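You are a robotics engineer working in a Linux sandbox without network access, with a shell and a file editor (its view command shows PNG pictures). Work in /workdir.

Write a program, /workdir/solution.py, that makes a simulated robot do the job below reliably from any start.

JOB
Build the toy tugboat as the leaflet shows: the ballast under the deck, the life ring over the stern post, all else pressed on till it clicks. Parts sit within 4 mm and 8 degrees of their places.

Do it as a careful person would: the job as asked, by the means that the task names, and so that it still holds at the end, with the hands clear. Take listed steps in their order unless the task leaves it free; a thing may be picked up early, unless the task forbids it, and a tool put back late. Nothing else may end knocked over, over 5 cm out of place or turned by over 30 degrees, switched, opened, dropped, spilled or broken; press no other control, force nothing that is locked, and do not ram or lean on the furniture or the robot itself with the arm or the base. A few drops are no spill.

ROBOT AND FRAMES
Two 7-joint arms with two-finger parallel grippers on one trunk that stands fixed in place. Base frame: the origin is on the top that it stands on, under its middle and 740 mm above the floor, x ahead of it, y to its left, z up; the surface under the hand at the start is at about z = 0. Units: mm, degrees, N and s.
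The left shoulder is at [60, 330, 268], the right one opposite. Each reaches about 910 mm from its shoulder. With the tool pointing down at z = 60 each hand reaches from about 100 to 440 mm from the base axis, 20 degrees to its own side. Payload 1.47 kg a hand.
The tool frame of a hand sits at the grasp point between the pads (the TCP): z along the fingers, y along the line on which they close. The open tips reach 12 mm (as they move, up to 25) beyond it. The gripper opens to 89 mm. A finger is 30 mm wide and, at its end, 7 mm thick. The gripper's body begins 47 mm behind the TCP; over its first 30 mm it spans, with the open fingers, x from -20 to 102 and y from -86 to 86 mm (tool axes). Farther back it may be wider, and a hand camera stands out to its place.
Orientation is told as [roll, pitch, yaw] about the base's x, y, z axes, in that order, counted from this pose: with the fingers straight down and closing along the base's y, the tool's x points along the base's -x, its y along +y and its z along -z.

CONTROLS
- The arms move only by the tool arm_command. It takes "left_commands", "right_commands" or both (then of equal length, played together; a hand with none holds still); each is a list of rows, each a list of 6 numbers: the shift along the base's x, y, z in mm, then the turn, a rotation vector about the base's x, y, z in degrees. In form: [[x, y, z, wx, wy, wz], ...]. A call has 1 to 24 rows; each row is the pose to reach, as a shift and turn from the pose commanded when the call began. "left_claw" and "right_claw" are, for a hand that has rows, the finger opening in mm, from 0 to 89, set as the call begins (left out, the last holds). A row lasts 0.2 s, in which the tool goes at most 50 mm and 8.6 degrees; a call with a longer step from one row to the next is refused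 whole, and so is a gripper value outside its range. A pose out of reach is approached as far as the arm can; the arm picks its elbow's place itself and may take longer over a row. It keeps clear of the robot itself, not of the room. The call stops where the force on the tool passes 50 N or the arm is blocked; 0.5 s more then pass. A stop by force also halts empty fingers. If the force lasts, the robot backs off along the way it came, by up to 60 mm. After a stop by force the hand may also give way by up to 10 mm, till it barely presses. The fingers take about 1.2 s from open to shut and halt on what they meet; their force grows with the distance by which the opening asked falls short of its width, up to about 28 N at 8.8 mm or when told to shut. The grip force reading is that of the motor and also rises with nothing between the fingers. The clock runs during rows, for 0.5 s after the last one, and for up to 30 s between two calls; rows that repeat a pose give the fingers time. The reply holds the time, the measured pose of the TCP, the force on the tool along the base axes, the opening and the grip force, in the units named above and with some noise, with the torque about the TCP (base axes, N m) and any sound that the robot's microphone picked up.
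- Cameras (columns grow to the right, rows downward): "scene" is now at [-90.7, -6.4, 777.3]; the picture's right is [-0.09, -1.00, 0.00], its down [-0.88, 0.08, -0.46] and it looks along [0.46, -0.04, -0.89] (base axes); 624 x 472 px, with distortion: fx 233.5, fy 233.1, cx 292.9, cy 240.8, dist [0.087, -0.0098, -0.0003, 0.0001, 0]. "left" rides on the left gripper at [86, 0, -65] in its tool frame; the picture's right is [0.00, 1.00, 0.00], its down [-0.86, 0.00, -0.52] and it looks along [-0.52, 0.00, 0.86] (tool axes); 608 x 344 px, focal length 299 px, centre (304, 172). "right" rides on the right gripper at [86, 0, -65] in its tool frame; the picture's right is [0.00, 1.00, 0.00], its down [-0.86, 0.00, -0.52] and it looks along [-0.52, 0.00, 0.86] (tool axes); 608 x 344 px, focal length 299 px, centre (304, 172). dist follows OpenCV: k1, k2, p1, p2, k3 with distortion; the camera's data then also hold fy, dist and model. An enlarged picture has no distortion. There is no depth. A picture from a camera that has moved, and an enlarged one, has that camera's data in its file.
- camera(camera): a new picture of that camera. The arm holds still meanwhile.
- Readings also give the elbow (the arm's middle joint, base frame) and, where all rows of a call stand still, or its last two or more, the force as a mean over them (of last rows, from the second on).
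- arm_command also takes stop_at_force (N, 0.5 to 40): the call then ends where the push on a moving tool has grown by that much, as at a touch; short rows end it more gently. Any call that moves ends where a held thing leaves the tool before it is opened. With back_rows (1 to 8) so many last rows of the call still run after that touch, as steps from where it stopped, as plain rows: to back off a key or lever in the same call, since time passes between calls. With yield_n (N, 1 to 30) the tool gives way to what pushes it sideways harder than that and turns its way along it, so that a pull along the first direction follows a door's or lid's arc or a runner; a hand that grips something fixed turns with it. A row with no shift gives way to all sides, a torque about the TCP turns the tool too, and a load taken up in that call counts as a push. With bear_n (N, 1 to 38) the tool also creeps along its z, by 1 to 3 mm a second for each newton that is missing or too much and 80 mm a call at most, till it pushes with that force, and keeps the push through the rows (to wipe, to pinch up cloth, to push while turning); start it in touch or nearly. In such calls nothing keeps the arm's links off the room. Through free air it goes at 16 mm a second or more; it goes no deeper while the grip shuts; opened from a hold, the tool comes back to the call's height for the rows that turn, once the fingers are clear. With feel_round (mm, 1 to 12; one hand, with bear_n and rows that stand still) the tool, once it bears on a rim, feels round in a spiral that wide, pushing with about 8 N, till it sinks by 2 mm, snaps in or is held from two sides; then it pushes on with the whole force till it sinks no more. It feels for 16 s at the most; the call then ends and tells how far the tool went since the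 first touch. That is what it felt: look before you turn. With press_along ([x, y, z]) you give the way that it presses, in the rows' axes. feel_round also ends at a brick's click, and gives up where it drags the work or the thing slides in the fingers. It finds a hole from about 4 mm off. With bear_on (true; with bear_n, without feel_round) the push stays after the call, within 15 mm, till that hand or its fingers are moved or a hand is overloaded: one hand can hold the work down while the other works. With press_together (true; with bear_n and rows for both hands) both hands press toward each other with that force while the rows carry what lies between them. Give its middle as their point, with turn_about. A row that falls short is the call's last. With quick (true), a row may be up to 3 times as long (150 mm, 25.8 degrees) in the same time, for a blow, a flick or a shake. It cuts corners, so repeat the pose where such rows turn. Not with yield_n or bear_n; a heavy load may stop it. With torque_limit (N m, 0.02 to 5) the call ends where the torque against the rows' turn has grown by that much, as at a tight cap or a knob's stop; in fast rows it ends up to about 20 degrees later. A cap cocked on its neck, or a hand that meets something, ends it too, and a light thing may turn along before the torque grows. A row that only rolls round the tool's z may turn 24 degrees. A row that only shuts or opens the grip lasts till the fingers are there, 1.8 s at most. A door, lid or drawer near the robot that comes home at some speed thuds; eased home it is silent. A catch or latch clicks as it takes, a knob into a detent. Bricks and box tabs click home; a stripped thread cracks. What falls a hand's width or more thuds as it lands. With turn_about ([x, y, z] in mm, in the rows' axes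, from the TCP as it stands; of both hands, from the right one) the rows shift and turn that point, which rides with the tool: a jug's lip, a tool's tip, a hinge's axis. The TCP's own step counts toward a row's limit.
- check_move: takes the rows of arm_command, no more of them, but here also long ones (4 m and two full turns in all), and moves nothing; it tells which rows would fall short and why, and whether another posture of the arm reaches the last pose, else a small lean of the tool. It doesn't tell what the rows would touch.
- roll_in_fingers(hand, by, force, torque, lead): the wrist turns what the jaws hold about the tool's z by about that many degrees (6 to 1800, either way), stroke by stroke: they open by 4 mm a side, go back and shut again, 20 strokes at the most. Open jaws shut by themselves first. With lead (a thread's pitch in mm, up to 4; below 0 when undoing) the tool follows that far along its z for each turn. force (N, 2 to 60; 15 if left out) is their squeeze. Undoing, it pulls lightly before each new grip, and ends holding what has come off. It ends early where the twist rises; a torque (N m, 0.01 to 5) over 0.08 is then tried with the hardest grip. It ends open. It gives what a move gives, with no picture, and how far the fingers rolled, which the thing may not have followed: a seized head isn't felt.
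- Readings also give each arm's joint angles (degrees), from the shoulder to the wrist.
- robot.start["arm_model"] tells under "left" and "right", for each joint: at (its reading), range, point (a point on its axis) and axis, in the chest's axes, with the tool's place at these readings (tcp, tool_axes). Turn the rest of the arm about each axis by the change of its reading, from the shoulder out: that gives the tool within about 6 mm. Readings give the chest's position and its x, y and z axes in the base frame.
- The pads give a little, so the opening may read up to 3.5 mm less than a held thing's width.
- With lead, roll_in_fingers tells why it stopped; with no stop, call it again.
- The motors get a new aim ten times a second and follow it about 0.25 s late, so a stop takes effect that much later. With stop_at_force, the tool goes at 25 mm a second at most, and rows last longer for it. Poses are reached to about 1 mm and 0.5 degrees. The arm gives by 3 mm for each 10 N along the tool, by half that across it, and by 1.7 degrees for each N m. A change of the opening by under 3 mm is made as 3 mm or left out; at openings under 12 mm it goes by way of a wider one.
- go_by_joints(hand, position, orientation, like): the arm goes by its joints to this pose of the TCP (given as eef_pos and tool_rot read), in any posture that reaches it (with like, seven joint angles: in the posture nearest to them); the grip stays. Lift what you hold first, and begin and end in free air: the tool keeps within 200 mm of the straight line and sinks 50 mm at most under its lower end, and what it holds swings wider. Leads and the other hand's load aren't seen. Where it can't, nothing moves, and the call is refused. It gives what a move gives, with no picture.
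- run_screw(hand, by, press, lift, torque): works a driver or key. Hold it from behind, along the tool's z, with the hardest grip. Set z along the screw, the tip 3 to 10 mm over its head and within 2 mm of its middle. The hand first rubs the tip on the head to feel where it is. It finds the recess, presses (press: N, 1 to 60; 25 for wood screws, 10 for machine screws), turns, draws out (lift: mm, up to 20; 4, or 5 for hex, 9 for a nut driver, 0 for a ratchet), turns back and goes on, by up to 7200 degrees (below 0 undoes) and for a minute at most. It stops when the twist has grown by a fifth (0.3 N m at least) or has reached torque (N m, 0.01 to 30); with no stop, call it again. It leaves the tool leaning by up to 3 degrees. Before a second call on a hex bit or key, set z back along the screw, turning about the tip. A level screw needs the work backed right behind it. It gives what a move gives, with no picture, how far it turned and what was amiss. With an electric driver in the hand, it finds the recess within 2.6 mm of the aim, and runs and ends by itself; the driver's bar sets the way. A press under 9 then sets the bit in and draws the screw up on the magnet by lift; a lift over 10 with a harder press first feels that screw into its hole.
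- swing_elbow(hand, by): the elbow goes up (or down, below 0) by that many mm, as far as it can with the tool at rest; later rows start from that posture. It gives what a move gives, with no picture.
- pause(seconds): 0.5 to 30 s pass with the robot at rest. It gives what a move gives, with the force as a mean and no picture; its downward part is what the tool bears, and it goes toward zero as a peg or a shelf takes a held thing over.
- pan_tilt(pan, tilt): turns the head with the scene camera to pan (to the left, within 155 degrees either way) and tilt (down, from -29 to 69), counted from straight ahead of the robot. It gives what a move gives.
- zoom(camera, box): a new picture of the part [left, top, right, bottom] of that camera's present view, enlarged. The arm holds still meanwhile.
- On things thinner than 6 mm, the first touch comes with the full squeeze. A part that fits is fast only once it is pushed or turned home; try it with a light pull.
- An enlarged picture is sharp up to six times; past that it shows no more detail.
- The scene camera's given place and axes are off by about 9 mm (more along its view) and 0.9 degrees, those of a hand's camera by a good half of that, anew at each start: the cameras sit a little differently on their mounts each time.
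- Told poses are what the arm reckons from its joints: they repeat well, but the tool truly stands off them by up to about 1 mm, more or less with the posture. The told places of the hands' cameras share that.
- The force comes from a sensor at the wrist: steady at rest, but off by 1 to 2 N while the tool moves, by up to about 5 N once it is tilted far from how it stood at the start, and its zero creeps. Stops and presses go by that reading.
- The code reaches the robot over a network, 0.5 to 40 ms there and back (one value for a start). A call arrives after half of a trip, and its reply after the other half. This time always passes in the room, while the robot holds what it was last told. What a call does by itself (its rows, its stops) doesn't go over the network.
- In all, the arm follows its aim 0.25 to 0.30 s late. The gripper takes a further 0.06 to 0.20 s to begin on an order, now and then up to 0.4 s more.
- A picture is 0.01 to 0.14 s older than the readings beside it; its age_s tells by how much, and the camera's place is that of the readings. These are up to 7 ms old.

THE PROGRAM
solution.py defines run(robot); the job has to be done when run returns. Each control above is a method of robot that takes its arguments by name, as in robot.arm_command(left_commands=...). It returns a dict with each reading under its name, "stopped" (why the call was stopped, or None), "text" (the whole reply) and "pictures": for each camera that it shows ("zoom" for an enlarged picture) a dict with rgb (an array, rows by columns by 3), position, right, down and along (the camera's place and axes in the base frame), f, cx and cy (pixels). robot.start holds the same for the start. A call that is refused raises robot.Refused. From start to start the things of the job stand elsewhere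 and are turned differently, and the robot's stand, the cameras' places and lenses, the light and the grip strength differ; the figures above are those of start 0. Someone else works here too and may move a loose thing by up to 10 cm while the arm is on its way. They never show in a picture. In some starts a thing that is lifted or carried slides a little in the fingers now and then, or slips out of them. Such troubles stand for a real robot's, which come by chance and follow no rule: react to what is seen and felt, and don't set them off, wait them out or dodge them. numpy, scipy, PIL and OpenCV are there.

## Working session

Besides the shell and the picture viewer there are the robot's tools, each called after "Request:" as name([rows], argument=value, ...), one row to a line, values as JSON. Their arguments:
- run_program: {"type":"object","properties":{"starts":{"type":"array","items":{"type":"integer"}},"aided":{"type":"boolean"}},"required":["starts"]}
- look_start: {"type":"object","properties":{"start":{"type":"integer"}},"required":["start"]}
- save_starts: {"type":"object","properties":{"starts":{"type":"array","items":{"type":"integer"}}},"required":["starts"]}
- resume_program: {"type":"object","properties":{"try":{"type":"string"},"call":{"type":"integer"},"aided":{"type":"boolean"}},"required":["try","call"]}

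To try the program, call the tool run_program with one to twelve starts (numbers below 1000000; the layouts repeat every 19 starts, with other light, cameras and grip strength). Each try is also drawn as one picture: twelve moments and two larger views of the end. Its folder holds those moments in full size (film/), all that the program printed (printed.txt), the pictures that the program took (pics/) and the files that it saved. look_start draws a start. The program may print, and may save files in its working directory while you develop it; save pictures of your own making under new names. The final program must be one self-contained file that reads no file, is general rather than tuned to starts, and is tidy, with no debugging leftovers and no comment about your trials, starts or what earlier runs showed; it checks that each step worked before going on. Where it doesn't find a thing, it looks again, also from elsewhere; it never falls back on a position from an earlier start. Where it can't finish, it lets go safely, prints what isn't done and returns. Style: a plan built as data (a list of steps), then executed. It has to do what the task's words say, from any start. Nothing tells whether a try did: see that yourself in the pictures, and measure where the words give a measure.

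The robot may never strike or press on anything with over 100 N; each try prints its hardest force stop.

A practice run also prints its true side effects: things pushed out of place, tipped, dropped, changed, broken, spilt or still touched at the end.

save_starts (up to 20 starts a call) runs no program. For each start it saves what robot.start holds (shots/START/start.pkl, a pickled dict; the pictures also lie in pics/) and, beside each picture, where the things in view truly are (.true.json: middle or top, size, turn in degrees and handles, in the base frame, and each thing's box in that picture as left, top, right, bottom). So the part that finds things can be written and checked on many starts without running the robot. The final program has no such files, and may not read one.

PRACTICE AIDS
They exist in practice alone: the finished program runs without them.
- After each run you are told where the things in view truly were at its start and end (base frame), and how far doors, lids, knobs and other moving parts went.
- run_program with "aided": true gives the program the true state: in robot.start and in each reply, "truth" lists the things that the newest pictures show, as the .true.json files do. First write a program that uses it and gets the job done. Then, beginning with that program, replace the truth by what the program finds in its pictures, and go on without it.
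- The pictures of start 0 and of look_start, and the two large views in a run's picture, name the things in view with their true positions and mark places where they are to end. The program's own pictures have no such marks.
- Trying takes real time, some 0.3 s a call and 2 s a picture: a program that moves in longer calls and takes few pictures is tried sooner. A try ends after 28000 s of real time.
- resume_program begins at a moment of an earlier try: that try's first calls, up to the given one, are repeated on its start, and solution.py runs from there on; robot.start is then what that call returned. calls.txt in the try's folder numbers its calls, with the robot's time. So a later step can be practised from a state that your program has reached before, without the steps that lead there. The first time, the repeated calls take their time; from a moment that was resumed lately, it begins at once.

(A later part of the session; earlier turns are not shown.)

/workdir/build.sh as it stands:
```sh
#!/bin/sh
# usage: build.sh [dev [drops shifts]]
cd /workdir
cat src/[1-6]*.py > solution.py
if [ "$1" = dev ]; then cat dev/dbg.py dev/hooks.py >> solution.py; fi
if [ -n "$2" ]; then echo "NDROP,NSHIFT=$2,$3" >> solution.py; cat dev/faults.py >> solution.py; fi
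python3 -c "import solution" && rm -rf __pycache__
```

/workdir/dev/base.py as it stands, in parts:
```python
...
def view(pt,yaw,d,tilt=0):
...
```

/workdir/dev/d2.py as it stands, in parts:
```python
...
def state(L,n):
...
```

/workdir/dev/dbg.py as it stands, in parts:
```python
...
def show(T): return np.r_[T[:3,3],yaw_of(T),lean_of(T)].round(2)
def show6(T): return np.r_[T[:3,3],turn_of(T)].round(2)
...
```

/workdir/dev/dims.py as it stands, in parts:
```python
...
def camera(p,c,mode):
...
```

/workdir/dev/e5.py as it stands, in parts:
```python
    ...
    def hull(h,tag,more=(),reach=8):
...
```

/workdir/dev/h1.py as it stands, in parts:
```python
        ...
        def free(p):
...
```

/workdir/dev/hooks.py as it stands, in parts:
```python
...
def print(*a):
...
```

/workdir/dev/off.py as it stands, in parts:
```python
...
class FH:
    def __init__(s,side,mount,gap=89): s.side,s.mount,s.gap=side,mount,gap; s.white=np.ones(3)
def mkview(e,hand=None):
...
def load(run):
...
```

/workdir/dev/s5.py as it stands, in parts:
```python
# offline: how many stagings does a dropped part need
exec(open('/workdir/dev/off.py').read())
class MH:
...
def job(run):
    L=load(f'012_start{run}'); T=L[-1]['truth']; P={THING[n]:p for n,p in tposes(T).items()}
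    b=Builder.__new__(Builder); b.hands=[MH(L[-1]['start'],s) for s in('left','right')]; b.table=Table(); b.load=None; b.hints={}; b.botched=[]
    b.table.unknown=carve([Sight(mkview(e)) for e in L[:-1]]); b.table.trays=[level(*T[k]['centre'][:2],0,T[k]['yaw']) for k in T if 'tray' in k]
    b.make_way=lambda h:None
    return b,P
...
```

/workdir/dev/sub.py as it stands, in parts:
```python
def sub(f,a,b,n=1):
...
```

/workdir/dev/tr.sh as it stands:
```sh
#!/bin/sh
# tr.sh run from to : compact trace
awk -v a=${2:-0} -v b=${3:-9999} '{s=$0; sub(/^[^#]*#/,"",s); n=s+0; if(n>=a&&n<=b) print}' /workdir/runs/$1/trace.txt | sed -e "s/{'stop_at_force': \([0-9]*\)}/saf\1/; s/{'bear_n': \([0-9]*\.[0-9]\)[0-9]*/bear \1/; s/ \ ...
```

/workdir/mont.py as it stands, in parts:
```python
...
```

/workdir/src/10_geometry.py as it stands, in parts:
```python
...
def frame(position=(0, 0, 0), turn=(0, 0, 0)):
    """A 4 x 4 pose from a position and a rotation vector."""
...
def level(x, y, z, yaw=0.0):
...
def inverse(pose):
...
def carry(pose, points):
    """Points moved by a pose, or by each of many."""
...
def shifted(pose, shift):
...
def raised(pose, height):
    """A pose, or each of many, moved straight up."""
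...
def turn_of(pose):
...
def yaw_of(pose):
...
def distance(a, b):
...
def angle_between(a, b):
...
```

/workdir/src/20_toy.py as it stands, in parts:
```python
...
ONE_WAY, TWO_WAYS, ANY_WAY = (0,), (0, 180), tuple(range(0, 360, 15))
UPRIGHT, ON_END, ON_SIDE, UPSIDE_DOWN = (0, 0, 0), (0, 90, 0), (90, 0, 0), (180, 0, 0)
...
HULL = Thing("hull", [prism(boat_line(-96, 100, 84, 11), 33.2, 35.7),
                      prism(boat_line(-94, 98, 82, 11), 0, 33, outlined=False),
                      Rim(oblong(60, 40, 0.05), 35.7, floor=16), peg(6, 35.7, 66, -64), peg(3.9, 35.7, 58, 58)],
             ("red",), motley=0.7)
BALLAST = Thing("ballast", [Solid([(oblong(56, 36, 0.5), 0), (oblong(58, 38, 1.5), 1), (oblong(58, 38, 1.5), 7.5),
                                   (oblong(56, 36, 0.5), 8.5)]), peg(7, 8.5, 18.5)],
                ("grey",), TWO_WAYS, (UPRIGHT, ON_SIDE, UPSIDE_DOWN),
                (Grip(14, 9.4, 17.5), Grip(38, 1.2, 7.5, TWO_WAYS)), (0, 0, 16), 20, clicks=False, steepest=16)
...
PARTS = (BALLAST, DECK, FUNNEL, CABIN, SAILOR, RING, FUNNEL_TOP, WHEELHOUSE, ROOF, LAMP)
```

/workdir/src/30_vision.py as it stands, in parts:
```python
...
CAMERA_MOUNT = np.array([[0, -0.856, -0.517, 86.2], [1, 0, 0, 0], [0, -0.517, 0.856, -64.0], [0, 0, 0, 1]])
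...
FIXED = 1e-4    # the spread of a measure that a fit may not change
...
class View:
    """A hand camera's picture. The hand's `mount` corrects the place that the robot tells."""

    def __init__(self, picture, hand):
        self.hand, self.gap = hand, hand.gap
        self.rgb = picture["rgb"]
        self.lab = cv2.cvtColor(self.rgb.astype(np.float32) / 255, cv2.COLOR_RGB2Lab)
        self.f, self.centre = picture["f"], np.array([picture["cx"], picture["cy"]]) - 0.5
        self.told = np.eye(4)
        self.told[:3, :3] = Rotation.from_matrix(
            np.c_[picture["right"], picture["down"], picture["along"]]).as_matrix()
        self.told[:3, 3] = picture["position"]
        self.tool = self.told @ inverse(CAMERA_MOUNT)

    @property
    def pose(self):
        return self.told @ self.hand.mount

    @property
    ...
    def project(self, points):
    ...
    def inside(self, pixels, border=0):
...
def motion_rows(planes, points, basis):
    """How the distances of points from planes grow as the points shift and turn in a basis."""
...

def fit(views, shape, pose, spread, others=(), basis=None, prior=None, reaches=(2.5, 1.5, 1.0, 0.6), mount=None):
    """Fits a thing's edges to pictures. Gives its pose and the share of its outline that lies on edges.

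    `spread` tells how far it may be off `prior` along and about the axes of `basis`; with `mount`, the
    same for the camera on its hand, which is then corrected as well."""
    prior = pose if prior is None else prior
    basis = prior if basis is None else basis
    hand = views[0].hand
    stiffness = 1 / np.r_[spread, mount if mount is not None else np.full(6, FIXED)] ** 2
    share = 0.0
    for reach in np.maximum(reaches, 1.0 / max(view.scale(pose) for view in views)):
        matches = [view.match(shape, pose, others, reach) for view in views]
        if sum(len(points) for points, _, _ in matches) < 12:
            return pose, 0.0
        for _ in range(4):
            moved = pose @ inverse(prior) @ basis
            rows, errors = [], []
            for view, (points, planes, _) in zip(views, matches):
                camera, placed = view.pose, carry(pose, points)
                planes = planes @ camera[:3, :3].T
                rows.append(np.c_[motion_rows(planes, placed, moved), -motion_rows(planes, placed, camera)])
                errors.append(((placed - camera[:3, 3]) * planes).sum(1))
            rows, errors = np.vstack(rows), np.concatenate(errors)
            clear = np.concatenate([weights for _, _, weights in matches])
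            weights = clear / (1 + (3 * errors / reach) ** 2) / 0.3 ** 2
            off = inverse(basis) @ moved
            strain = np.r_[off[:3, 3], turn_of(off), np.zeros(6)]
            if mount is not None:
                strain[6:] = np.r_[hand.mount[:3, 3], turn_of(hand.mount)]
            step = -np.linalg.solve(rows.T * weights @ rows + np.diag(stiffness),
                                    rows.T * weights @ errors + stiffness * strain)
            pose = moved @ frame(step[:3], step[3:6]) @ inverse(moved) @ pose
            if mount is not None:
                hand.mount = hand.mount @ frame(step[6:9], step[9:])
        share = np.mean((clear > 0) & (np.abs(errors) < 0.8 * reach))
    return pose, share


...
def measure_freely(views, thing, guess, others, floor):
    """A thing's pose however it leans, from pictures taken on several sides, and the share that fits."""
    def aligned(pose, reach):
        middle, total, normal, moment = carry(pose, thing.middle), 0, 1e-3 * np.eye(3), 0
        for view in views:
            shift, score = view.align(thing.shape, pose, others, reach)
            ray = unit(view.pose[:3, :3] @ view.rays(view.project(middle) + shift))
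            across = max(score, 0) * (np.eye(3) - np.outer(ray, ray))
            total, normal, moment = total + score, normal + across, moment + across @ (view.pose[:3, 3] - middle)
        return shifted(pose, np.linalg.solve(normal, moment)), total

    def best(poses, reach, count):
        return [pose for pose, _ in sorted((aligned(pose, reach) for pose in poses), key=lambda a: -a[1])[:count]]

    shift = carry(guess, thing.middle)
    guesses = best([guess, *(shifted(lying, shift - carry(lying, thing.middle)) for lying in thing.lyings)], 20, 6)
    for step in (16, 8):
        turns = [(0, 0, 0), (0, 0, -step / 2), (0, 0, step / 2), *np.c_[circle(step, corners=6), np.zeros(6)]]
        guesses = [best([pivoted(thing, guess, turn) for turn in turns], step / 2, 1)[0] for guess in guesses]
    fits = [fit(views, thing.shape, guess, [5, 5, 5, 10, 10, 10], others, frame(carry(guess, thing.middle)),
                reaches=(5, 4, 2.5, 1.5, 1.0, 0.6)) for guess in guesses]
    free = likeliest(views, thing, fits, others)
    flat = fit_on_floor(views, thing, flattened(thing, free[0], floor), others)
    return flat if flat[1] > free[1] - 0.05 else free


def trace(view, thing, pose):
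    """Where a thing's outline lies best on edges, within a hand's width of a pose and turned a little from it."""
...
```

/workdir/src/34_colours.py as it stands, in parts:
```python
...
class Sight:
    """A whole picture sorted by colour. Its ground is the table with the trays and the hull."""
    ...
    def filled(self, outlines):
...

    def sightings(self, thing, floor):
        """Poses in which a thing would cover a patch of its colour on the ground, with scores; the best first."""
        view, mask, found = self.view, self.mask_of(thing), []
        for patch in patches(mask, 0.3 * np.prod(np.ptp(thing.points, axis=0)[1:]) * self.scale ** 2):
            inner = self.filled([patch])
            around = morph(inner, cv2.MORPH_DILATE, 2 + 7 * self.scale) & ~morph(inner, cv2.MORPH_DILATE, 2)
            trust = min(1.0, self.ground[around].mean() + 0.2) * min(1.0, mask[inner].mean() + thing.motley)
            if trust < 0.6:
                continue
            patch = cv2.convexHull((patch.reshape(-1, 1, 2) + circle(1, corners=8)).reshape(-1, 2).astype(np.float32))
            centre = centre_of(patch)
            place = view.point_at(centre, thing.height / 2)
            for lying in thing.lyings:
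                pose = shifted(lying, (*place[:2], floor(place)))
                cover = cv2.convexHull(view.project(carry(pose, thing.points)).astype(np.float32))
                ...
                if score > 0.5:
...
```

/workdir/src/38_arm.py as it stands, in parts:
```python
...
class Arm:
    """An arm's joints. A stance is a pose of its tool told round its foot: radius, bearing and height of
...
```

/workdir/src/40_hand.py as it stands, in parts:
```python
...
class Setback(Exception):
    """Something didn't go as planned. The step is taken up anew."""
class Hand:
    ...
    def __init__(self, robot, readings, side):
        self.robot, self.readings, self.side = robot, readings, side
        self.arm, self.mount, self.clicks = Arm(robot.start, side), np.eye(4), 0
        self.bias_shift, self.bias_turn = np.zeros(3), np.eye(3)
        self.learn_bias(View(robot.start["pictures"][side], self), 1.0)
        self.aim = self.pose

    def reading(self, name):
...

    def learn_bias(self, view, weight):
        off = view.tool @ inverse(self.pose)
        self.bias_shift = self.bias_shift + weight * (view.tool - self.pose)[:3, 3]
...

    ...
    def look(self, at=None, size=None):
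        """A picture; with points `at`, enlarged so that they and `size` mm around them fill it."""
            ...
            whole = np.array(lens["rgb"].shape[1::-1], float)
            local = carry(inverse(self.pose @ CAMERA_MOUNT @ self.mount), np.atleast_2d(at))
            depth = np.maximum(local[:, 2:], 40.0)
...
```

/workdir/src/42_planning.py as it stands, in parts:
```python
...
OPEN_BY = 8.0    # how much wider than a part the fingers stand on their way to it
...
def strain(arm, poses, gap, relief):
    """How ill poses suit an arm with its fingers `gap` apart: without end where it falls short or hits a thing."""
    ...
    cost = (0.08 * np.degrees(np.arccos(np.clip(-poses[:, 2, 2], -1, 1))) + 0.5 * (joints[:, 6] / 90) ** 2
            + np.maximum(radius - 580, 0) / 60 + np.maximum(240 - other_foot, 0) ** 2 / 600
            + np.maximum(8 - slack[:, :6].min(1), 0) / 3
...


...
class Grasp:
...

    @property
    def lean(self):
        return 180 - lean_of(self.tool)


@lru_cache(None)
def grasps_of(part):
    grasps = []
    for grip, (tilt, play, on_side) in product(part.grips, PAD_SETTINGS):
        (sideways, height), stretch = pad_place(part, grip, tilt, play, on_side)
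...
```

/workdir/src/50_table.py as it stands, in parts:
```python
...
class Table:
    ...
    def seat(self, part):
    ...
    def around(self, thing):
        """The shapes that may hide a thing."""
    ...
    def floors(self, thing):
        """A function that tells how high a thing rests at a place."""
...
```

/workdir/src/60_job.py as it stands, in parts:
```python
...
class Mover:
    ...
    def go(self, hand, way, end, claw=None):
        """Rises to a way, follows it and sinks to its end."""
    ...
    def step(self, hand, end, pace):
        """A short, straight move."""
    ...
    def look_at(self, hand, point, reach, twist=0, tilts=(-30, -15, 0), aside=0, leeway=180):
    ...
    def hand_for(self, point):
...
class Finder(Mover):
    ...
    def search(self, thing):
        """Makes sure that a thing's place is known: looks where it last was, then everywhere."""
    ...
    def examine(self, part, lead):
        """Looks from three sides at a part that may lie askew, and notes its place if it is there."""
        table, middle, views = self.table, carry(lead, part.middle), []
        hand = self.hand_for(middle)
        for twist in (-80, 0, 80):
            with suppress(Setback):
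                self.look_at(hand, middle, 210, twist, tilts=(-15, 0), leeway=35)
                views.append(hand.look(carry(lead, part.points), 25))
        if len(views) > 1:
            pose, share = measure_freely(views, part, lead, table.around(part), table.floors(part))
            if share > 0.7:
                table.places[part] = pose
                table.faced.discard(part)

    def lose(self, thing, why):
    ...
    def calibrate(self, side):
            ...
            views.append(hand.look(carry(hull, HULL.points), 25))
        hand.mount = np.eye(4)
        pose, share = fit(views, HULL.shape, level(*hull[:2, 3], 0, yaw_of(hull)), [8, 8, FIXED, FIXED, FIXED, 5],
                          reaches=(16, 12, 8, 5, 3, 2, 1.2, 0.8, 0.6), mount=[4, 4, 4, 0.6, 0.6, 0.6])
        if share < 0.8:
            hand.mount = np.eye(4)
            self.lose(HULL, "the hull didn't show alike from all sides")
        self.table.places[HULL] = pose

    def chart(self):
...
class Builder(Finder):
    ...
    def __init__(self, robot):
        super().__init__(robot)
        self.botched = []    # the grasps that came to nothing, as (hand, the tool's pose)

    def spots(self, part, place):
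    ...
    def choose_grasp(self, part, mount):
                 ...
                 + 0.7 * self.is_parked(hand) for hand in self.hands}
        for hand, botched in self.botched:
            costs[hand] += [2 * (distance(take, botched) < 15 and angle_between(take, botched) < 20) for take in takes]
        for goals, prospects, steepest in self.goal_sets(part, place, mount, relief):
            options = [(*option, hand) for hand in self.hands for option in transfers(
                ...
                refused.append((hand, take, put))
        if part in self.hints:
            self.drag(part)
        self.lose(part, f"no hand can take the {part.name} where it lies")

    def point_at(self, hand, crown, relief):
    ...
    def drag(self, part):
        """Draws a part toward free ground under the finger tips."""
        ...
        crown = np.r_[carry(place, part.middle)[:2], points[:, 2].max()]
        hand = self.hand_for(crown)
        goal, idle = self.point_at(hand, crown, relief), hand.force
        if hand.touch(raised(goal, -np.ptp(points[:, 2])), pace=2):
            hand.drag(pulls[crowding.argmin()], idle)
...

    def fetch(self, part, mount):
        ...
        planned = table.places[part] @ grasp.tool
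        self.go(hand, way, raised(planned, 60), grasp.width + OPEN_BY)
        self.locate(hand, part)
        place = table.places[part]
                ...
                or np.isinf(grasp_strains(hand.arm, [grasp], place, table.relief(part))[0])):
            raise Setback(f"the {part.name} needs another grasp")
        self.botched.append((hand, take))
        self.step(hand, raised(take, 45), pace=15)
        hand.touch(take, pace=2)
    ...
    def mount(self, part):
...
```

View /tmp/rel.png

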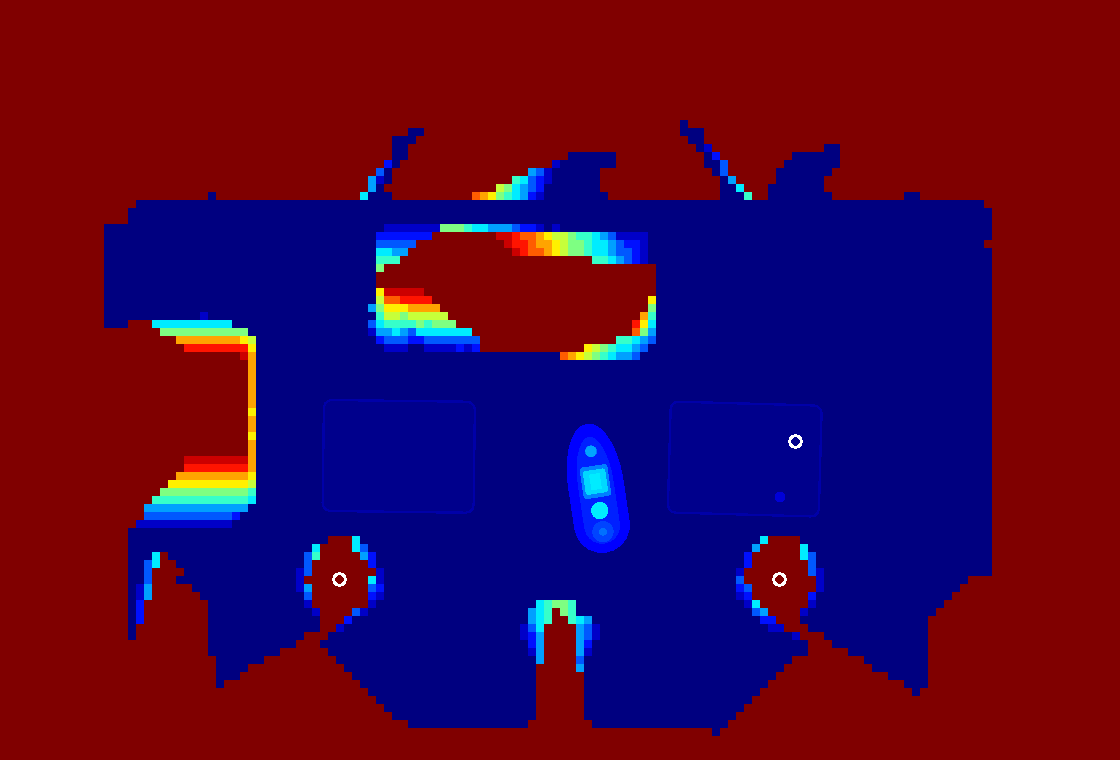

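```bash
cd /workdir && grep -H "examine" runs/02[013]*/trace.txt | sed 's/runs\///; s/\/trace.txt:\[ *[0-9.]* / /; s/  */ /g; s/\[ /[/g; s/\. / /g; s/\.\]/]/g; s/\.0,/,/g' | awk '{print}' | cut -c1-150 | grep "^023"; cat dev/dbg.py
```

```text
023_start76 #141] examine deck lead [247 116 14] -> [248.6 115.8 20.1] [-97.9 3.8] 0.93 3 ([249, 118, 20.0], -98, 4)
023_start76 #331] examine life ring lead [178 235 9] -> [178 232.2 9 ] [-5.1 0 ] 0.99 3 ([178, 233, 9.0], 10, 180)
023_start76 #461] examine roof lead [210 -57 104] -> [206.2 -65.2 67.7] [94.8 9 ] 0.85 3 ([388, 32, 22.0], 172, 47)
023_start77 #253] examine ballast lead [637 360 13] -> [632.8 372.1 7.9] [134.6 23.2] 0.61 3 ([642, 475, 13.0], -28, 0)
023_start77 #267] examine ballast lead [670 408 13] -> [656.8 401.6 3.4] [45.2 151.6] 0.74 3 ([642, 475, 13.0], -28, 0)
023_start77 #294] examine ballast lead [661 426 13] -> [664.9 438.6 1.9] [97.9 26.3] 0.35 3 ([636, 490, 13.0], -21, 0)
023_start77 #307] examine ballast lead [565 420 13] -> [557.9 401.9 23.2] [-135.6 90 ] 0.29 3 ([636, 490, 13.0], -21, 0)
023_start77 #319] examine ballast lead [620 397 13] -> [597.2 392.4 10.7] [122.2 5.4] 0.52 3 ([636, 490, 13.0], -21, 0)
023_start77 #360] examine ballast lead [608 488 23] -> [635.5 488.7 2.3] [158.8 179.3] 0.86 3 ([636, 490, 13.0], -21, 0)
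023_start77 #383] examine ballast lead [610 470 13] -> [610.6 470.4 11.8] [147.6 0.2] 0.91 3 ([612, 472, 13.0], -32, 0)
023_start77 #506] examine deck lead [385 184 10] -> [376.4 203.9 -3.3] [-63.7 23.8] 0.9 3 ([454, 252, 27.0], -92, 46)
023_start78 #216] examine cabin lead [259 -172 20] -> [261.4 -171.5 23.4] [100.8 8.9] 0.96 3 ([261, -172, 24.0], -79, 9)
023_start78 #401] examine funnel top lead [197 -116 13] -> [197.1 -116 7 ] [-12.8 0 ] 0.98 3 ([196, -117, 7.0], 103, 0)
023_start78 #422] examine funnel top lead [214 -146 7] -> [214.7 -144.4 7 ] [-3.5 0 ] 0.98 3 ([214, -145, 7.0], 102, 0)
023_start78 #493] examine wheelhouse lead [240 -268 19] -> [241 -267.8 18.1] [96.1 0.3] 0.97 3 ([241, -268, 19.0], -84, 0)
023_start78 #563] examine roof lead [268 -353 13] -> [268.1 -352.9 12 ] [83.9 0.4] 0.97 3 ([268, -354, 13.0], -96, 0)
023_start78 #584] examine roof lead [250 -323 13] -> [250.7 -322.8 13.2] [83.7 0 ] 0.93 3 ([250, -324, 13.0], -96, 0)
023_start80 #99] examine ballast lead [203 126 13] -> [203.8 127.1 13.4] [90.4 180 ] 0.96 3 ([205, 127, 13.0], 90, 180)
023_start84 #169] examine funnel lead [273 -193 12] -> [273.4 -193.4 12 ] [-20 90] 0.97 3 ([274, -193, 12.0], -20, 90)
023_start84 #387] examine life ring lead [218 -148 5] -> [210.2 -138.6 49.3] [-0 0] 0.2 3 ([162, 163, 5.0], 95, 0)
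023_start84 #399] examine life ring lead [247 -140 5] -> [247 -143.1 49.3] [-50.2 0 ] 0.18 3 ([162, 163, 5.0], 95, 0)
023_start84 #419] examine life ring lead [160 160 5] -> [163 163.5 4.8] [-8.2 0 ] 0.98 3 ([162, 163, 5.0], 95, 0)
023_start84 #542] examine life ring lead [162 165 5] -> [162.4 163.6 4.8] [3.9 0 ] 1.0 3 ([162, 163, 5.0], 94, 0)
023_start84 #669] examine roof lead [317 -311 13] -> [317.4 -310.8 12.6] [123.2 0.2] 0.96 3 ([318, -310, 13.0], -57, 0)
023_start92 #159] examine funnel lead [207 -32 24] -> [207.8 -34.2 24.5] [-13.2 0 ] 0.95 3 ([208, -34, 25.0], -88, 0)
023_start92 #223] examine cabin lead [292 128 21] -> [291.5 112.6 24 ] [-175.2 90 ] 0.84 3 ([291, 113, 24.0], 159, 90)
023_start92 #269] examine cabin lead [339 -0 24] -> [339.5 0.9 24 ] [102.4 90 ] 0.9 3 ([340, 1, 24.0], 90, 90)
023_start92 #293] examine cabin lead [339 0 24] -> [339.6 0.8 24 ] [34.9 90 ] 0.95 3 ([340, 1, 24.0], 90, 90)
023_start92 #317] examine cabin lead [338 0 24] -> [339.4 0.9 24 ] [81.3 90 ] 0.9 3 ([340, 1, 24.0], 90, 90)
023_start92 #341] examine cabin lead [339 0 24] -> [339.5 0.8 24 ] [-84.8 90 ] 0.95 3 ([340, 1, 24.0], 90, 90)
023_start92 #365] examine cabin lead [339 0 24] -> [339.3 0.9 24 ] [108.1 90 ] 0.94 3 ([340, 1, 24.0], 90, 90)
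023_start92 #389] examine cabin lead [339 0 24] -> [339.5 0.9 24 ] [107.8 90 ] 0.89 3 ([340, 1, 24.0], 90, 90)
023_start92 #413] examine cabin lead [339 -0 24] -> [339.4 0.5 24 ] [-102.9 90 ] 0.91 3 ([340, 1, 24.0], 90, 90)
023_start92 #437] examine cabin lead [339 0 24] -> [339.6 0.8 24 ] [-85 90] 0.95 3 ([340, 1, 24.0], 90, 90)
023_start93 #104] examine ballast lead [189 196 9] -> [195.2 190.4 44.3] [32.5 0.1] 0.97 3 ([194, 191, 45.0], -147, 0)
023_start93 #204] examine funnel lead [199 -14 24] -> [199.4 -14.6 24.5] [15.5 0 ] 0.96 3 ([198, -14, 25.0], -86, 0)
023_start93 #441] examine wheelhouse lead [221 86 15] -> [222.1 85.4 12.5] [151.3 168.9] 0.47 3 ([220, 84, 16.0], -24, 150)
023_start93 #490] examine wheelhouse lead [220 87 15] -> [219.3 83.6 15.9] [155.7 149.8] 0.99 3 ([220, 84, 16.0], -24, 150)
023_start95 #118] examine ballast lead [197 142 13] -> [197 142.1 12.2] [99 0.6] 0.97 3 ([196, 141, 13.0], -81, 0)
023_start95 #199] examine deck lead [282 207 14] -> [282.5 209 15.5] [-83.8 0.2] 0.79 3 ([282, 211, 15.0], -84, 0)
023_start95 #296] examine cabin lead [279 -300 20] -> [281.2 -299.7 19.5] [87.6 1 ] 0.84 3 ([281, -298, 20.0], -92, 0)
023_start95 #325] examine cabin lead [198 -292 20] -> [202.5 -283.7 23.8] [35.1 7 ] 0.94 2 ([202, -282, 24.0], -145, 7)
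023_start95 #441] examine sailor lead [226 271 22] -> [219.5 282.7 12.7] [-15.4 93.1] 0.92 3 ([219, 281, 13.0], -143, 93)
023_start95 #494] examine sailor lead [311 18 9] -> [310.3 18.5 9 ] [-165.5 90 ] 0.77 3 ([311, 20, 9.0], 21, 93)
023_start95 #554] examine sailor lead [301 -2 9] -> [301 -1.8 9.5] [11.8 93.2] 0.81 3 ([301, -1, 9.0], 20, 93)
023_start95 #582] examine sailor lead [304 -1 9] -> [304.5 -0.9 10.1] [10 93.4] 0.83 3 ([304, 0, 9.0], 18, 93)
023_start95 #663] examine sailor lead [123 77 9] -> [122.5 78.4 9 ] [132 90] 0.82 3 ([122, 79, 9.0], -47, 93)
023_start95 #693] examine sailor lead [96 146 9] -> [96.4 148.7 8.3] [140.4 92.8] 0.92 3 ([95, 148, 9.0], -53, 93)
023_start95 #731] examine sailor lead [93 151 9] -> [93.4 154.5 8.4] [135.3 93.7] 0.88 3 ([92, 154, 9.0], -53, 93)
023_start95 #759] examine sailor lead [94 153 9] -> [94 153.6 8.2] [-58 92.8] 0.93 3 ([93, 153, 9.0], -53, 93)
023_start96 #97] examine ballast lead [371 194 9] -> [383.4 198.1 29 ] [86.3 178.9] 0.82 3 ([532, 239, 9.0], -91, 0)
023_start96 #116] examine ballast lead [380 199 25] -> [383.9 198.3 29.3] [87.1 179.1] 0.61 3 ([532, 239, 9.0], -91, 0)
023_start96 #164] examine ballast lead [381 199 25] -> [384.1 198 29.8] [85.9 177 ] 0.69 3 ([532, 239, 9.0], -91, 0)
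023_start96 #213] examine ballast lead [381 199 25] -> [384.2 198.4 29.7] [85.8 178.1] 0.69 3 ([532, 239, 9.0], -91, 0)
023_start96 #263] examine ballast lead [381 199 25] -> [384.4 198.2 29.9] [85.8 177.4] 0.68 3 ([532, 239, 9.0], -91, 0)
023_start96 #313] examine ballast lead [381 200 25] -> [384 198.1 29.3] [85.9 178.3] 0.66 3 ([532, 239, 9.0], -91, 0)
023_start96 #363] examine ballast lead [380 199 25] -> [383.9 198 29.6] [86 178.1] 0.78 3 ([532, 239, 9.0], -91, 0)
023_start96 #382] examine ballast lead [381 199 25] -> [384.1 198.3 29.7] [85.8 178.1] 0.84 3 ([532, 239, 9.0], -91, 0)
023_start96 #401] examine ballast lead [381 199 25] -> [384.1 198.2 29.5] [85.9 178.2] 0.7 3 ([532, 239, 9.0], -91, 0)

import pickle as _pk
np.set_printoptions(precision=2,suppress=True,linewidth=200)
LOG=[]
def show(T): return np.r_[T[:3,3],yaw_of(T),lean_of(T)].round(2)
def show6(T): return np.r_[T[:3,3],turn_of(T)].round(2)
def overlay(view,things,name,others=()):
    im=np.ascontiguousarray(view.rgb[:,:,::-1])
    for k,(shape,pose) in enumerate(things):
        try: _,px,_=view.outline(shape,pose,[t for j,t in enumerate(things) if j!=k]+list(others),2.)
        except Exception: continue
        for u in px: cv2.circle(im,tuple(np.round(u*16).astype(int).tolist()),10,[(255,255,0),(255,0,255),(0,255,0)][k%3],-1,cv2.LINE_AA,4)
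    if name: cv2.imwrite(name+'.jpg',im)
    return im
def keep(view,tag,**kw):
    note(dict(tag=tag,side=view.hand.side,gap=view.gap,rgb=cv2.imencode('.png',view.rgb)[1],f=view.f,centre=view.centre,told=view.told,mount=view.hand.mount.copy(),**kw))
def note(e):
    with open('log.pkl','ab') as f: _pk.dump(e,f)
NAMES={'hull':'tugboat hull','ballast':'ballast block','deck':'tugboat deck','funnel':'tugboat funnel','cabin':'tugboat cabin','sailor':'toy sailor','ring':'life ring','funnel top':'funnel top','wheelhouse':'wheelhouse','roof':'wheelhouse roof','lamp':'roof lamp'}
THING={'hull':HULL,'ballast':BALLAST,'deck':DECK,'funnel':FUNNEL,'cabin':CABIN,'sailor':SAILOR,'ring':RING,'funnel top':FUNNEL_TOP,'wheelhouse':WHEELHOUSE,'roof':ROOF,'lamp':LAMP}
```

```bash
cd /workdir && ls runs/023_start96/*exam* | head -8; python3 mont.py /tmp/m.png 3 420 $(ls runs/023_start96/*exam*| head -3) $(ls runs/023_start77/506*exam*| head -3); W=170 dev/tr.sh 023_start96 78 135
```

```text
runs/023_start96/097_exam0_ballast.jpg
runs/023_start96/097_exam1_ballast.jpg
runs/023_start96/097_exam2_ballast.jpg
runs/023_start96/116_exam0_ballast.jpg
runs/023_start96/116_exam1_ballast.jpg
runs/023_start96/116_exam2_ballast.jpg
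runs/023_start96/164_exam0_ballast.jpg
runs/023_start96/164_exam1_ballast.jpg
[116.6 #80] INJECT drop ballast [437 259 85 81 0.]
[122.3 #84] PRINT Setback: the ballast slipped out of the fingers.
[124.0 #86] at left [381 -11 262 0 -15 0.] [-8 -31 17 143 12 52 -10.]
[125.9 #88] notice ballast[531 240 0 90 0.]
[136.7 #90] at left [340 -24 136 -74 0 0.] [13 -18 11 151 4 46 -78.]
[139.5 #93] at left [344 -24 136 0 0 0.] [2 -17 21 150 8 47 -6.]
[142.4 #96] at left [341 -23 135 74 -0 0.] [-11 -20 34 150 15 48 62.]
[142.4 #97] examine ballast lead [371 194 9.] -> [383.4 198.1 29] [86.3 178.9] 0.82 3 ([532, 239, 9], -91, 0)
[161.9 #100] at left [350 -22 108 60 0 -0.] [-10 -14 33 151 12 41 51.]
[170.8 #103] PRINT Setback: no hand can take the ballast where it lies.
[173.2 #105] at left [345 -22 262 -0 -15 0.] [7 -39 14 149 12 55 -10.]
[175.2 #107] notice ballast[530 240 0 90 0.]
[184.7 #109] at left [347 -23 152 -74 0 -0.] [21 -17 2 148 1 50 -75.]
[187.5 #112] at left [351 -22 151 0 0 -0.] [10 -17 12 148 5 50 -3.]
[190.3 #115] at left [347 -21 152 74 0 -0.] [-0 -19 22 148 9 50 67.]
[190.3 #116] examine ballast lead [380 199 25.] -> [383.9 198.3 29.3] [87.1 179.1] 0.61 3 ([532, 239, 9], -91, 0)
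[199.9 #118] at left [350 -23 262 91 -15 -0.] [-5 -28 31 135 -1 70 92.]
[199.9 #119] notice ballast[531 239 0 90 0.]
[213.9 #121] at left [349 -22 262 -91 -15 0.] [47 -27 -30 135 2 70 -93.]
[213.9 #122] notice ballast[532 241 0 90 0.]
[223.2 #124] at left [270 30 400 0 -25 -0.] [-21 -61 -4 141 -6 75 6.]
[226.2 #127] at left [470 -5 400 -0 -25 0.] [-2 -20 5 118 3 57 -2.]
[228.7 #130] at left [329 -55 400 0 -25 0.] [28 -51 16 136 19 70 -17.]
[231.6 #133] at left [251 -15 400 -0 -25 -0.] [8 -64 3 142 5 78 -5.]
```

View /tmp/m.png

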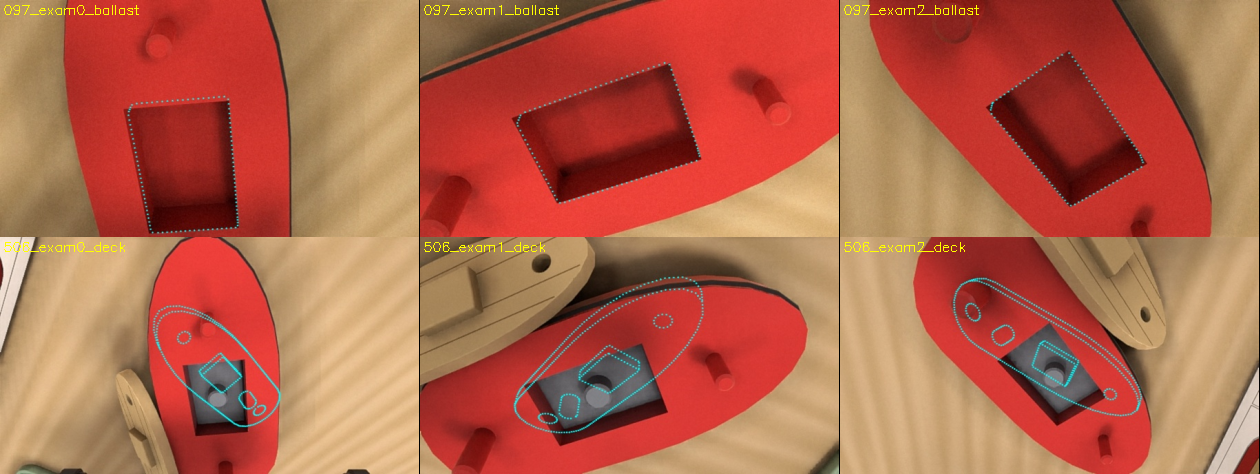

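```bash
cd /workdir && cat > /tmp/cb.py <<'EOF'
import sys; __name__='m'
exec(open('/workdir/dev/d2.py').read())
def share(S,thing,pose):
    px=S.view.project(carry(pose,thing.points))
    if not S.view.inside(px).all(): return None
    cover=S.filled([cv2.convexHull(px.round().astype(np.int32))])
    o={k:round(float(m[cover].mean()),2) for k,m in S.masks.items() if m[cover].mean()>0.12}
    return o
for run in ('023_start77','023_start76','023_start95','021_start81','021_start91'):
    L=load(run); st=[e for e in L if e['tag']=='state' and e['mounted']==['ballast']]
    for e0 in st[:1]:
        t,H=state(L,e0['n'])
        for e in [e for e in L if e['tag']=='sight' and e0['n']<e['n']<e0['n']+25][:3]:
            S=Sight(mkview(e)); print(run,e['n'],share(S,BALLAST,t.seat(BALLAST)))
# examined poses against the nearest whole picture
for run in ('023_start76','023_start77','023_start78','023_start84','023_start92','023_start93','023_start95','023_start96'):
    L=load(run); N={k.name:k for k in PARTS}; seen=set()
    for i,e in enumerate(L):
        if e['tag'].startswith('exam0'):
            name,pose=e['things'][0]; key=(name,*(pose[:2,3]//20))
            if key in seen: continue
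            seen.add(key); s=[x for x in L[:i] if x['tag']=='sight'][-1]
            print(run,e['n'],name,share(Sight(mkview(s)),N[name],pose))
EOF
python3 /tmp/cb.py
```

```text
023_start77 497 {'red': 0.23, 'grey': 0.71}
023_start76 132 {'red': 0.2, 'grey': 0.69}
023_start76 145 None
023_start95 190 None
023_start95 207 None
021_start81 117 {'wood': 1.0}
021_start81 130 {'wood': 1.0}
021_start81 134 {'wood': 0.56, 'grey': 0.24}
023_start76 141 deck {'wood': 0.99}
023_start76 331 life ring {'wood': 0.18, 'orange': 0.69}
023_start76 461 roof {'blue': 0.79, 'white': 0.12}
023_start77 253 ballast {'wood': 0.97}
023_start77 267 ballast {'wood': 0.91}
023_start77 294 ballast {'wood': 0.85, 'mint': 0.12}
023_start77 307 ballast {'mint': 0.55, 'orange': 0.25}
023_start77 319 ballast {'wood': 0.95}
023_start77 360 ballast None
023_start77 383 ballast {'grey': 0.93}
023_start77 506 deck {'red': 0.7, 'grey': 0.26}
023_start78 216 cabin {'white': 0.89}
023_start78 401 funnel top {'wood': 0.44, 'red': 0.17, 'black': 0.37}
023_start78 422 funnel top {'wood': 0.43, 'black': 0.52}
023_start78 493 wheelhouse {'blue': 0.91}
023_start78 563 roof {'red': 0.9}
023_start78 584 roof {'red': 0.88}
023_start84 169 funnel {'yellow': 0.97}
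023_start84 387 life ring {'wood': 0.29, 'red': 0.23, 'yellow': 0.43}
023_start84 399 life ring {'wood': 0.32, 'red': 0.3, 'yellow': 0.12, 'white': 0.2}
023_start84 419 life ring {'wood': 0.2, 'orange': 0.57, 'black': 0.23}
023_start84 669 roof {'red': 0.89}
023_start92 159 funnel {'yellow': 0.89}
023_start92 223 cabin {'wood': 0.2, 'pale': 0.29, 'white': 0.5}
023_start92 269 cabin {'pale': 0.13, 'white': 0.82}
023_start93 104 ballast {'grey': 0.84}
023_start93 204 funnel {'yellow': 0.91}
023_start93 441 wheelhouse {'blue': 0.83}
023_start95 118 ballast {'grey': 0.92}
023_start95 199 deck {'wood': 0.97}
023_start95 296 cabin {'white': 0.93}
023_start95 325 cabin {'pale': 0.25, 'white': 0.71}
023_start95 441 sailor None
023_start95 494 sailor {'wood': 0.22, 'pale': 0.17, 'navy': 0.39, 'grey': 0.16}
023_start95 554 sailor {'wood': 0.21, 'pale': 0.17, 'navy': 0.39, 'grey': 0.16}
023_start95 663 sailor {'wood': 0.2, 'pale': 0.17, 'navy': 0.4, 'grey': 0.15}
023_start95 693 sailor {'wood': 0.28, 'pale': 0.15, 'navy': 0.39}
023_start95 731 sailor {'wood': 0.27, 'pale': 0.17, 'navy': 0.39}
023_start96 97 ballast {'red': 1.0}
```

```bash
cd /workdir && cp -r src old/src_v7 && cat dev/sub.py && cat > /tmp/e.py <<'EOF'
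exec(open('dev/sub.py').read())
# --- told mount
sub('30','''    """A hand camera's picture. The hand's `mount` corrects the place that the robot tells."""
''','''    """A hand camera's picture. The hand's `correction` leads from the place that the robot tells to the true one."""
''')
sub('30','''        self.hand, self.gap = hand, hand.gap
''','''        self.hand, self.gap, self.tcp = hand, hand.gap, hand.reading("eef_pos")
''')
sub('30','''        self.tool = self.told @ inverse(CAMERA_MOUNT)

    @property
    def pose(self):
        return self.told @ self.hand.mount
''','''
    @property
    def pose(self):
        return self.told @ self.hand.correction

    @property
    def tool(self):
        return self.told @ inverse(self.hand.mount)
''')
sub('30','''reaches=(2.5, 1.5, 1.0, 0.6), mount=None):''','''reaches=(2.5, 1.5, 1.0, 0.6), camera=None):''')
sub('30','''with `mount`, the
    same for the camera on its hand, which is then corrected as well."""''','''with `camera`, the
    same for the camera on its hand, which is then corrected as well."""''')
sub('30','''mount if mount is not None else np.full(6, FIXED)]''','''camera or np.full(6, FIXED)]''')
sub('30','''                camera, placed = view.pose, carry(pose, points)
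                planes = planes @ camera[:3, :3].T
                rows.append(np.c_[motion_rows(planes, placed, moved), -motion_rows(planes, placed, camera)])
                errors.append(((placed - camera[:3, 3]) * planes).sum(1))
''','''                eye, placed = view.pose, carry(pose, points)
                planes = planes @ eye[:3, :3].T
                rows.append(np.c_[motion_rows(planes, placed, moved), -motion_rows(planes, placed, eye)])
                errors.append(((placed - eye[:3, 3]) * planes).sum(1))
''')
sub('30','''            if mount is not None:
                strain[6:] = np.r_[hand.mount[:3, 3], turn_of(hand.mount)]
''','''            if camera:
                strain[6:] = np.r_[hand.correction[:3, 3], turn_of(hand.correction)]
''')
sub('30','''            if mount is not None:
                hand.mount = hand.mount @ frame(step[6:9], step[9:])
''','''            if camera:
                hand.correction = hand.correction @ frame(step[6:9], step[9:])
''')
sub('30','''    return flat if flat[1] > free[1] - 0.05 else free
''','''    alike = np.linalg.norm(carry(flat[0], thing.points) - carry(free[0], thing.points), axis=1).max() < 2.2
    return (flat[0], max(flat[1], free[1])) if alike or flat[1] > free[1] - 0.05 else free
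''')
sub('40','''        self.arm, self.mount, self.clicks = Arm(robot.start, side), np.eye(4), 0
        self.bias_shift, self.bias_turn = np.zeros(3), np.eye(3)
        self.learn_bias(View(robot.start["pictures"][side], self), 1.0)
        self.aim = self.pose
''','''        self.arm, self.clicks = Arm(robot.start, side), 0
        self.mount, self.correction = CAMERA_MOUNT, np.eye(4)
        self.bias_shift, self.bias_turn = np.zeros(3), np.eye(3)
        self.aim = self.pose
        self.learn_mount([View(robot.start["pictures"][side], self)])
''')
sub('40','''    def learn_bias(self, view, weight):
''','''    def learn_mount(self, views):
        """Finds where on the tool the robot takes the camera to be. The last view is one from the present pose."""
        rows = np.vstack([0.3 * np.eye(3, 6, 3), *(np.c_[view.tool[:3, :3], np.eye(3)] for view in views)])
        offsets = np.concatenate([np.zeros(3), *(view.told[:3, 3] - view.tcp for view in views)])
        shift = np.linalg.lstsq(rows, offsets, rcond=None)[0][:3] - CAMERA_MOUNT[:3, 3]
        self.mount = shifted(CAMERA_MOUNT, shift) if np.linalg.norm(shift) > 2 else CAMERA_MOUNT
        self.learn_bias(views[-1], 1.0)
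        self.aim = self.pose

    def learn_bias(self, view, weight):
''')
sub('40','''self.pose @ CAMERA_MOUNT @ self.mount''','''self.pose @ self.mount @ self.correction''')
sub('60','''        hand.mount = np.eye(4)
        pose, share = fit(views, HULL.shape, level(*hull[:2, 3], 0, yaw_of(hull)), [8, 8, FIXED, FIXED, FIXED, 5],
                          reaches=(16, 12, 8, 5, 3, 2, 1.2, 0.8, 0.6), mount=[4, 4, 4, 0.6, 0.6, 0.6])
        if share < 0.8:
            hand.mount = np.eye(4)
            self.lose(HULL, "the hull didn't show alike from all sides")
        self.table.places[HULL] = pose
''','''        hand.learn_mount(views)
        for offset in (0, -10, 10, -20, 20):
            hand.correction = frame((0, 0, offset))
            pose, share = fit(views, HULL.shape, level(*hull[:2, 3], 0, yaw_of(hull)), [8, 8, FIXED, FIXED, FIXED, 5],
                              reaches=(16, 12, 8, 5, 3, 2, 1.2, 0.8, 0.6), camera=[4, 4, 8, 0.6, 0.6, 0.6])
            if share > 0.85:
                self.table.places[HULL] = pose
                return
        hand.correction = np.eye(4)
        self.lose(HULL, "the hull didn't show alike from all sides")
''')
# --- examine
sub('34','''    def sightings(self, thing, floor):''','''    def bears_out(self, thing, pose):
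        """Whether a thing's colours show where that pose would put it."""
        cover = self.filled([cv2.convexHull(self.view.project(carry(pose, thing.points)).round().astype(np.int32))])
        return sum(self.masks[tone][cover].sum() for tone in thing.tones) > 0.25 * cover.sum()

    def sightings(self, thing, floor):''')
sub('60','''        """Looks from three sides at a part that may lie askew, and notes its place if it is there."""
        table, middle, views = self.table, carry(lead, part.middle), []
        hand = self.hand_for(middle)
        for twist in (-80, 0, 80):
            with suppress(Setback):
                self.look_at(hand, middle, 210, twist, tilts=(-15, 0), leeway=35)
                views.append(hand.look(carry(lead, part.points), 25))
        if len(views) > 1:
            pose, share = measure_freely(views, part, lead, table.around(part), table.floors(part))
            if share > 0.7:
''','''        """Looks from three sides at a part that may lie askew, and notes its place if it is there."""
        table, middle, views, sights = self.table, carry(lead, part.middle), [], []
        hand = self.hand_for(middle)
        for twist in (-80, 0, 80, 140, -140):
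            if len(views) < 3:
                with suppress(Setback):
                    self.look_at(hand, middle, 210, twist, tilts=(-15, 0), leeway=35)
                    views.append(hand.look(carry(lead, part.points), 25))
                    sights.append(Sight(hand.look()))
        if views:
            pose, share = measure_freely(views, part, lead, table.around(part), table.floors(part))
            if share > 0.7 and any(sight.bears_out(part, pose) for sight in sights):
''')
# --- repeated plans
sub('60','''        self.botched = []    # the grasps that came to nothing, as (hand, the tool's pose)
''','''        self.tried = {part: [] for part in PARTS}    # the grasps tried so far, as (hand, the tool's pose)
''')
sub('60','''        for hand, botched in self.botched:
            costs[hand] += [2 * (distance(take, botched) < 15 and angle_between(take, botched) < 20) for take in takes]
''','''        for hand, tried in self.tried[part]:
            costs[hand] += [(distance(take, tried) < 25) * (1.5 + 3 * (angle_between(take, tried) < 20))
                            for take in takes]
''')
sub('60','''        self.go(hand, way, raised(planned, 60), grasp.width + OPEN_BY)
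''','''        self.tried[part].append((hand, planned))
        self.go(hand, way, raised(planned, 60), grasp.width + OPEN_BY)
''')
sub('60','''            raise Setback(f"the {part.name} needs another grasp")
        self.botched.append((hand, take))
''','''            self.tried[part].pop()
            raise Setback(f"the {part.name} needs another grasp")
''')
sub('60','''        if part in self.hints:
            self.drag(part)
''','''        if part in self.hints:
            with suppress(Setback):
                self.drag(part)
''')
sub('60','''        hand = self.hand_for(crown)
        goal, idle =''','''        hand = self.hand_for(crown)
        crowding += np.abs(np.linalg.norm((crown + pulls - hand.arm.foot)[:, :2], axis=1) - 380) / 70
        goal, idle =''')
sub('42','''+ np.maximum(radius - 580, 0) / 60 + np.maximum(240 - other_foot, 0) ** 2 / 600''','''+ (np.maximum(radius - 570, 0) / 60) ** 2 + np.maximum(240 - other_foot, 0) ** 2 / 600''')
sub('20','''("grey",), TWO_WAYS, (UPRIGHT, ON_SIDE, UPSIDE_DOWN),''','''("grey",), TWO_WAYS, (UPRIGHT, ON_END, ON_SIDE, UPSIDE_DOWN),''')
EOF
python3 /tmp/e.py && sed -i 's/hand\.mount/hand.correction/g' dev/hooks.py dev/dbg.py && sed -i 's/b.botched=\[\]/b.tried={p:[] for p in PARTS}/' dev/s5.py && python3 - <<'EOF'
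s=open('/workdir/dev/off.py').read()
s=s.replace("s.side,s.mount,s.gap=side,mount,gap; s.white=np.ones(3)","s.side,s.correction,s.gap=side,mount,gap; s.mount=CAMERA_MOUNT\n    def reading(s,n): return np.zeros(3)")
open('/workdir/dev/off.py','w').write(s)
EOF
grep -n "\.mount\b" src/*.py; ./build.sh
```

```text
def sub(f,a,b,n=1):
    f=f if '/' in f else [g for g in __import__('glob').glob('/workdir/src/'+f+'*')][0]
    s=open(f).read(); assert s.count(a)>=1,(f,a); assert n==0 or s.count(a)==1,('many',f,a); open(f,'w').write(s.replace(a,b))
src/30_vision.py:41:        return self.told @ inverse(self.hand.mount)
src/40_hand.py:14:        self.mount, self.correction = CAMERA_MOUNT, np.eye(4)
src/40_hand.py:53:        self.mount = shifted(CAMERA_MOUNT, shift) if np.linalg.norm(shift) > 2 else CAMERA_MOUNT
src/40_hand.py:178:            local = carry(inverse(self.pose @ self.mount @ self.correction), np.atleast_2d(at))
src/60_job.py:675:    *((Builder.mount, part) for part in PARTS),
```

```bash
cd /workdir && grep -h "calibrate" runs/01[89]*/trace.txt runs/02*/trace.txt | sed 's/.*calibrate [a-z]* \[[^]]*\] //' | awk '{print $1}' | sort -n | uniq -c; cat > /tmp/cal.py <<'EOF'
import sys; __name__='m'
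exec(open('/workdir/dev/d2.py').read())
for run in sys.argv[1:]:
    L=load(run); C=[e for e in L if e['tag']=='cal']
    tr=[l for l in open(f'runs/{run}/trace.txt') if 'notice hull' in l or 'calibrate' in l]
    import re
    h=[float(x) for x in re.search(r'hull\[(.*?)\]',tr[0]).group(1).split()]
    for k in range(0,len(C),4):
        hand=FH(C[k]['side'],np.eye(4)); V=[mkview(e,hand) for e in C[k:k+4]]
        for off in (0,-10,10,-20,20):
            hand.correction=frame((0,0,off))
            pose,share=fit(V,HULL.shape,level(h[0],h[1],0,h[3]),[8,8,FIXED,FIXED,FIXED,5],reaches=(16,12,8,5,3,2,1.2,.8,.6),camera=[4,4,8,.6,.6,.6])
            print(run,hand.side,off,show(pose),round(share,2),show6(hand.correction))
            if share>0.85 and run!='023_start95': break
EOF
python3 /tmp/cal.py 023_start95 023_start78 023_start96 019_start57
```

```text
      1 0.79
      1 0.81
      1 0.82
      1 0.84
      1 0.86
      2 0.87
      1 0.88
      1 0.9
      3 0.91
      3 0.92
      7 0.93
      9 0.94
      9 0.95
     24 0.96
     29 0.97
      7 0.98
      1 0.99
023_start95 right 0 [209.35 -57.84  -0.   -85.34   0.  ] 0.92 [  4.5   -0.92 -20.54  -0.13  -0.44  -0.95]
023_start95 right -10 [209.35 -57.84  -0.   -85.34   0.  ] 0.92 [  4.5   -0.92 -20.54  -0.13  -0.44  -0.95]
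023_start95 right 10 [209.35 -57.84  -0.   -85.34   0.  ] 0.92 [  4.5   -0.92 -20.54  -0.13  -0.44  -0.95]
023_start95 right -20 [209.35 -57.84  -0.   -85.34   0.  ] 0.92 [  4.5   -0.92 -20.54  -0.13  -0.44  -0.95]
023_start95 right 20 [209.23 -55.7    0.   -87.8    0.  ] 0.36 [  9.46  -9.   -12.04  -2.2   -2.56   0.12]
023_start95 left 0 [209.6  -55.03   0.   -85.31   0.  ] 0.8 [-11.    -1.58  -2.63  -0.77   0.03   0.11]
023_start95 left -10 [209.6  -55.04   0.   -85.32   0.  ] 0.79 [-10.98  -1.57  -2.63  -0.76   0.03   0.11]
023_start95 left 10 [209.6  -55.04   0.   -85.32   0.  ] 0.79 [-10.98  -1.57  -2.63  -0.76   0.03   0.11]
023_start95 left -20 [209.6  -55.04   0.   -85.32   0.  ] 0.79 [-10.98  -1.57  -2.63  -0.76   0.03   0.11]
023_start95 left 20 [209.6  -55.04   0.   -85.32   0.  ] 0.79 [-10.98  -1.57  -2.63  -0.76   0.03   0.11]
023_start95 left 0 [209.26 -55.44   0.   -85.27   0.  ] 0.97 [-11.08  -1.1   -3.17  -0.62   0.12   0.16]
023_start95 left -10 [209.26 -55.44   0.   -85.27   0.  ] 0.97 [-11.08  -1.1   -3.17  -0.62   0.12   0.16]
023_start95 left 10 [209.26 -55.44   0.   -85.27   0.  ] 0.97 [-11.08  -1.1   -3.17  -0.62   0.12   0.16]
023_start95 left -20 [209.26 -55.44   0.   -85.27   0.  ] 0.97 [-11.08  -1.1   -3.17  -0.62   0.12   0.16]
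023_start95 left 20 [209.26 -55.44   0.   -85.27   0.  ] 0.97 [-11.08  -1.1   -3.17  -0.62   0.12   0.16]
023_start78 right 0 [192.31 -59.82  -0.     7.48   0.  ] 0.95 [-7.75  1.08 -1.2  -0.49  0.26  0.12]
023_start78 left 0 [191.65 -60.99   0.     7.46   0.  ] 0.94 [ 0.29  4.28 -8.14 -0.62  0.26 -0.14]
023_start96 right 0 [385.77 197.86   0.   -93.69   0.  ] 0.99 [-0.83 -2.16  9.81 -0.28 -0.57  0.56]
023_start96 left 0 [383.64 198.41  -0.   -93.64   0.  ] 0.94 [-0.02 -3.49 -3.07 -0.43 -0.08  0.05]
019_start57 right 0 [209.38 -57.31  -0.   -85.27   0.  ] 0.98 [ 5.91  5.67 -6.41  0.12  0.02  0.2 ]
019_start57 left 0 [208.46 -55.57   0.   -85.17   0.  ] 0.91 [ 2.16 -0.6   7.06  0.22  0.1   0.25]
```

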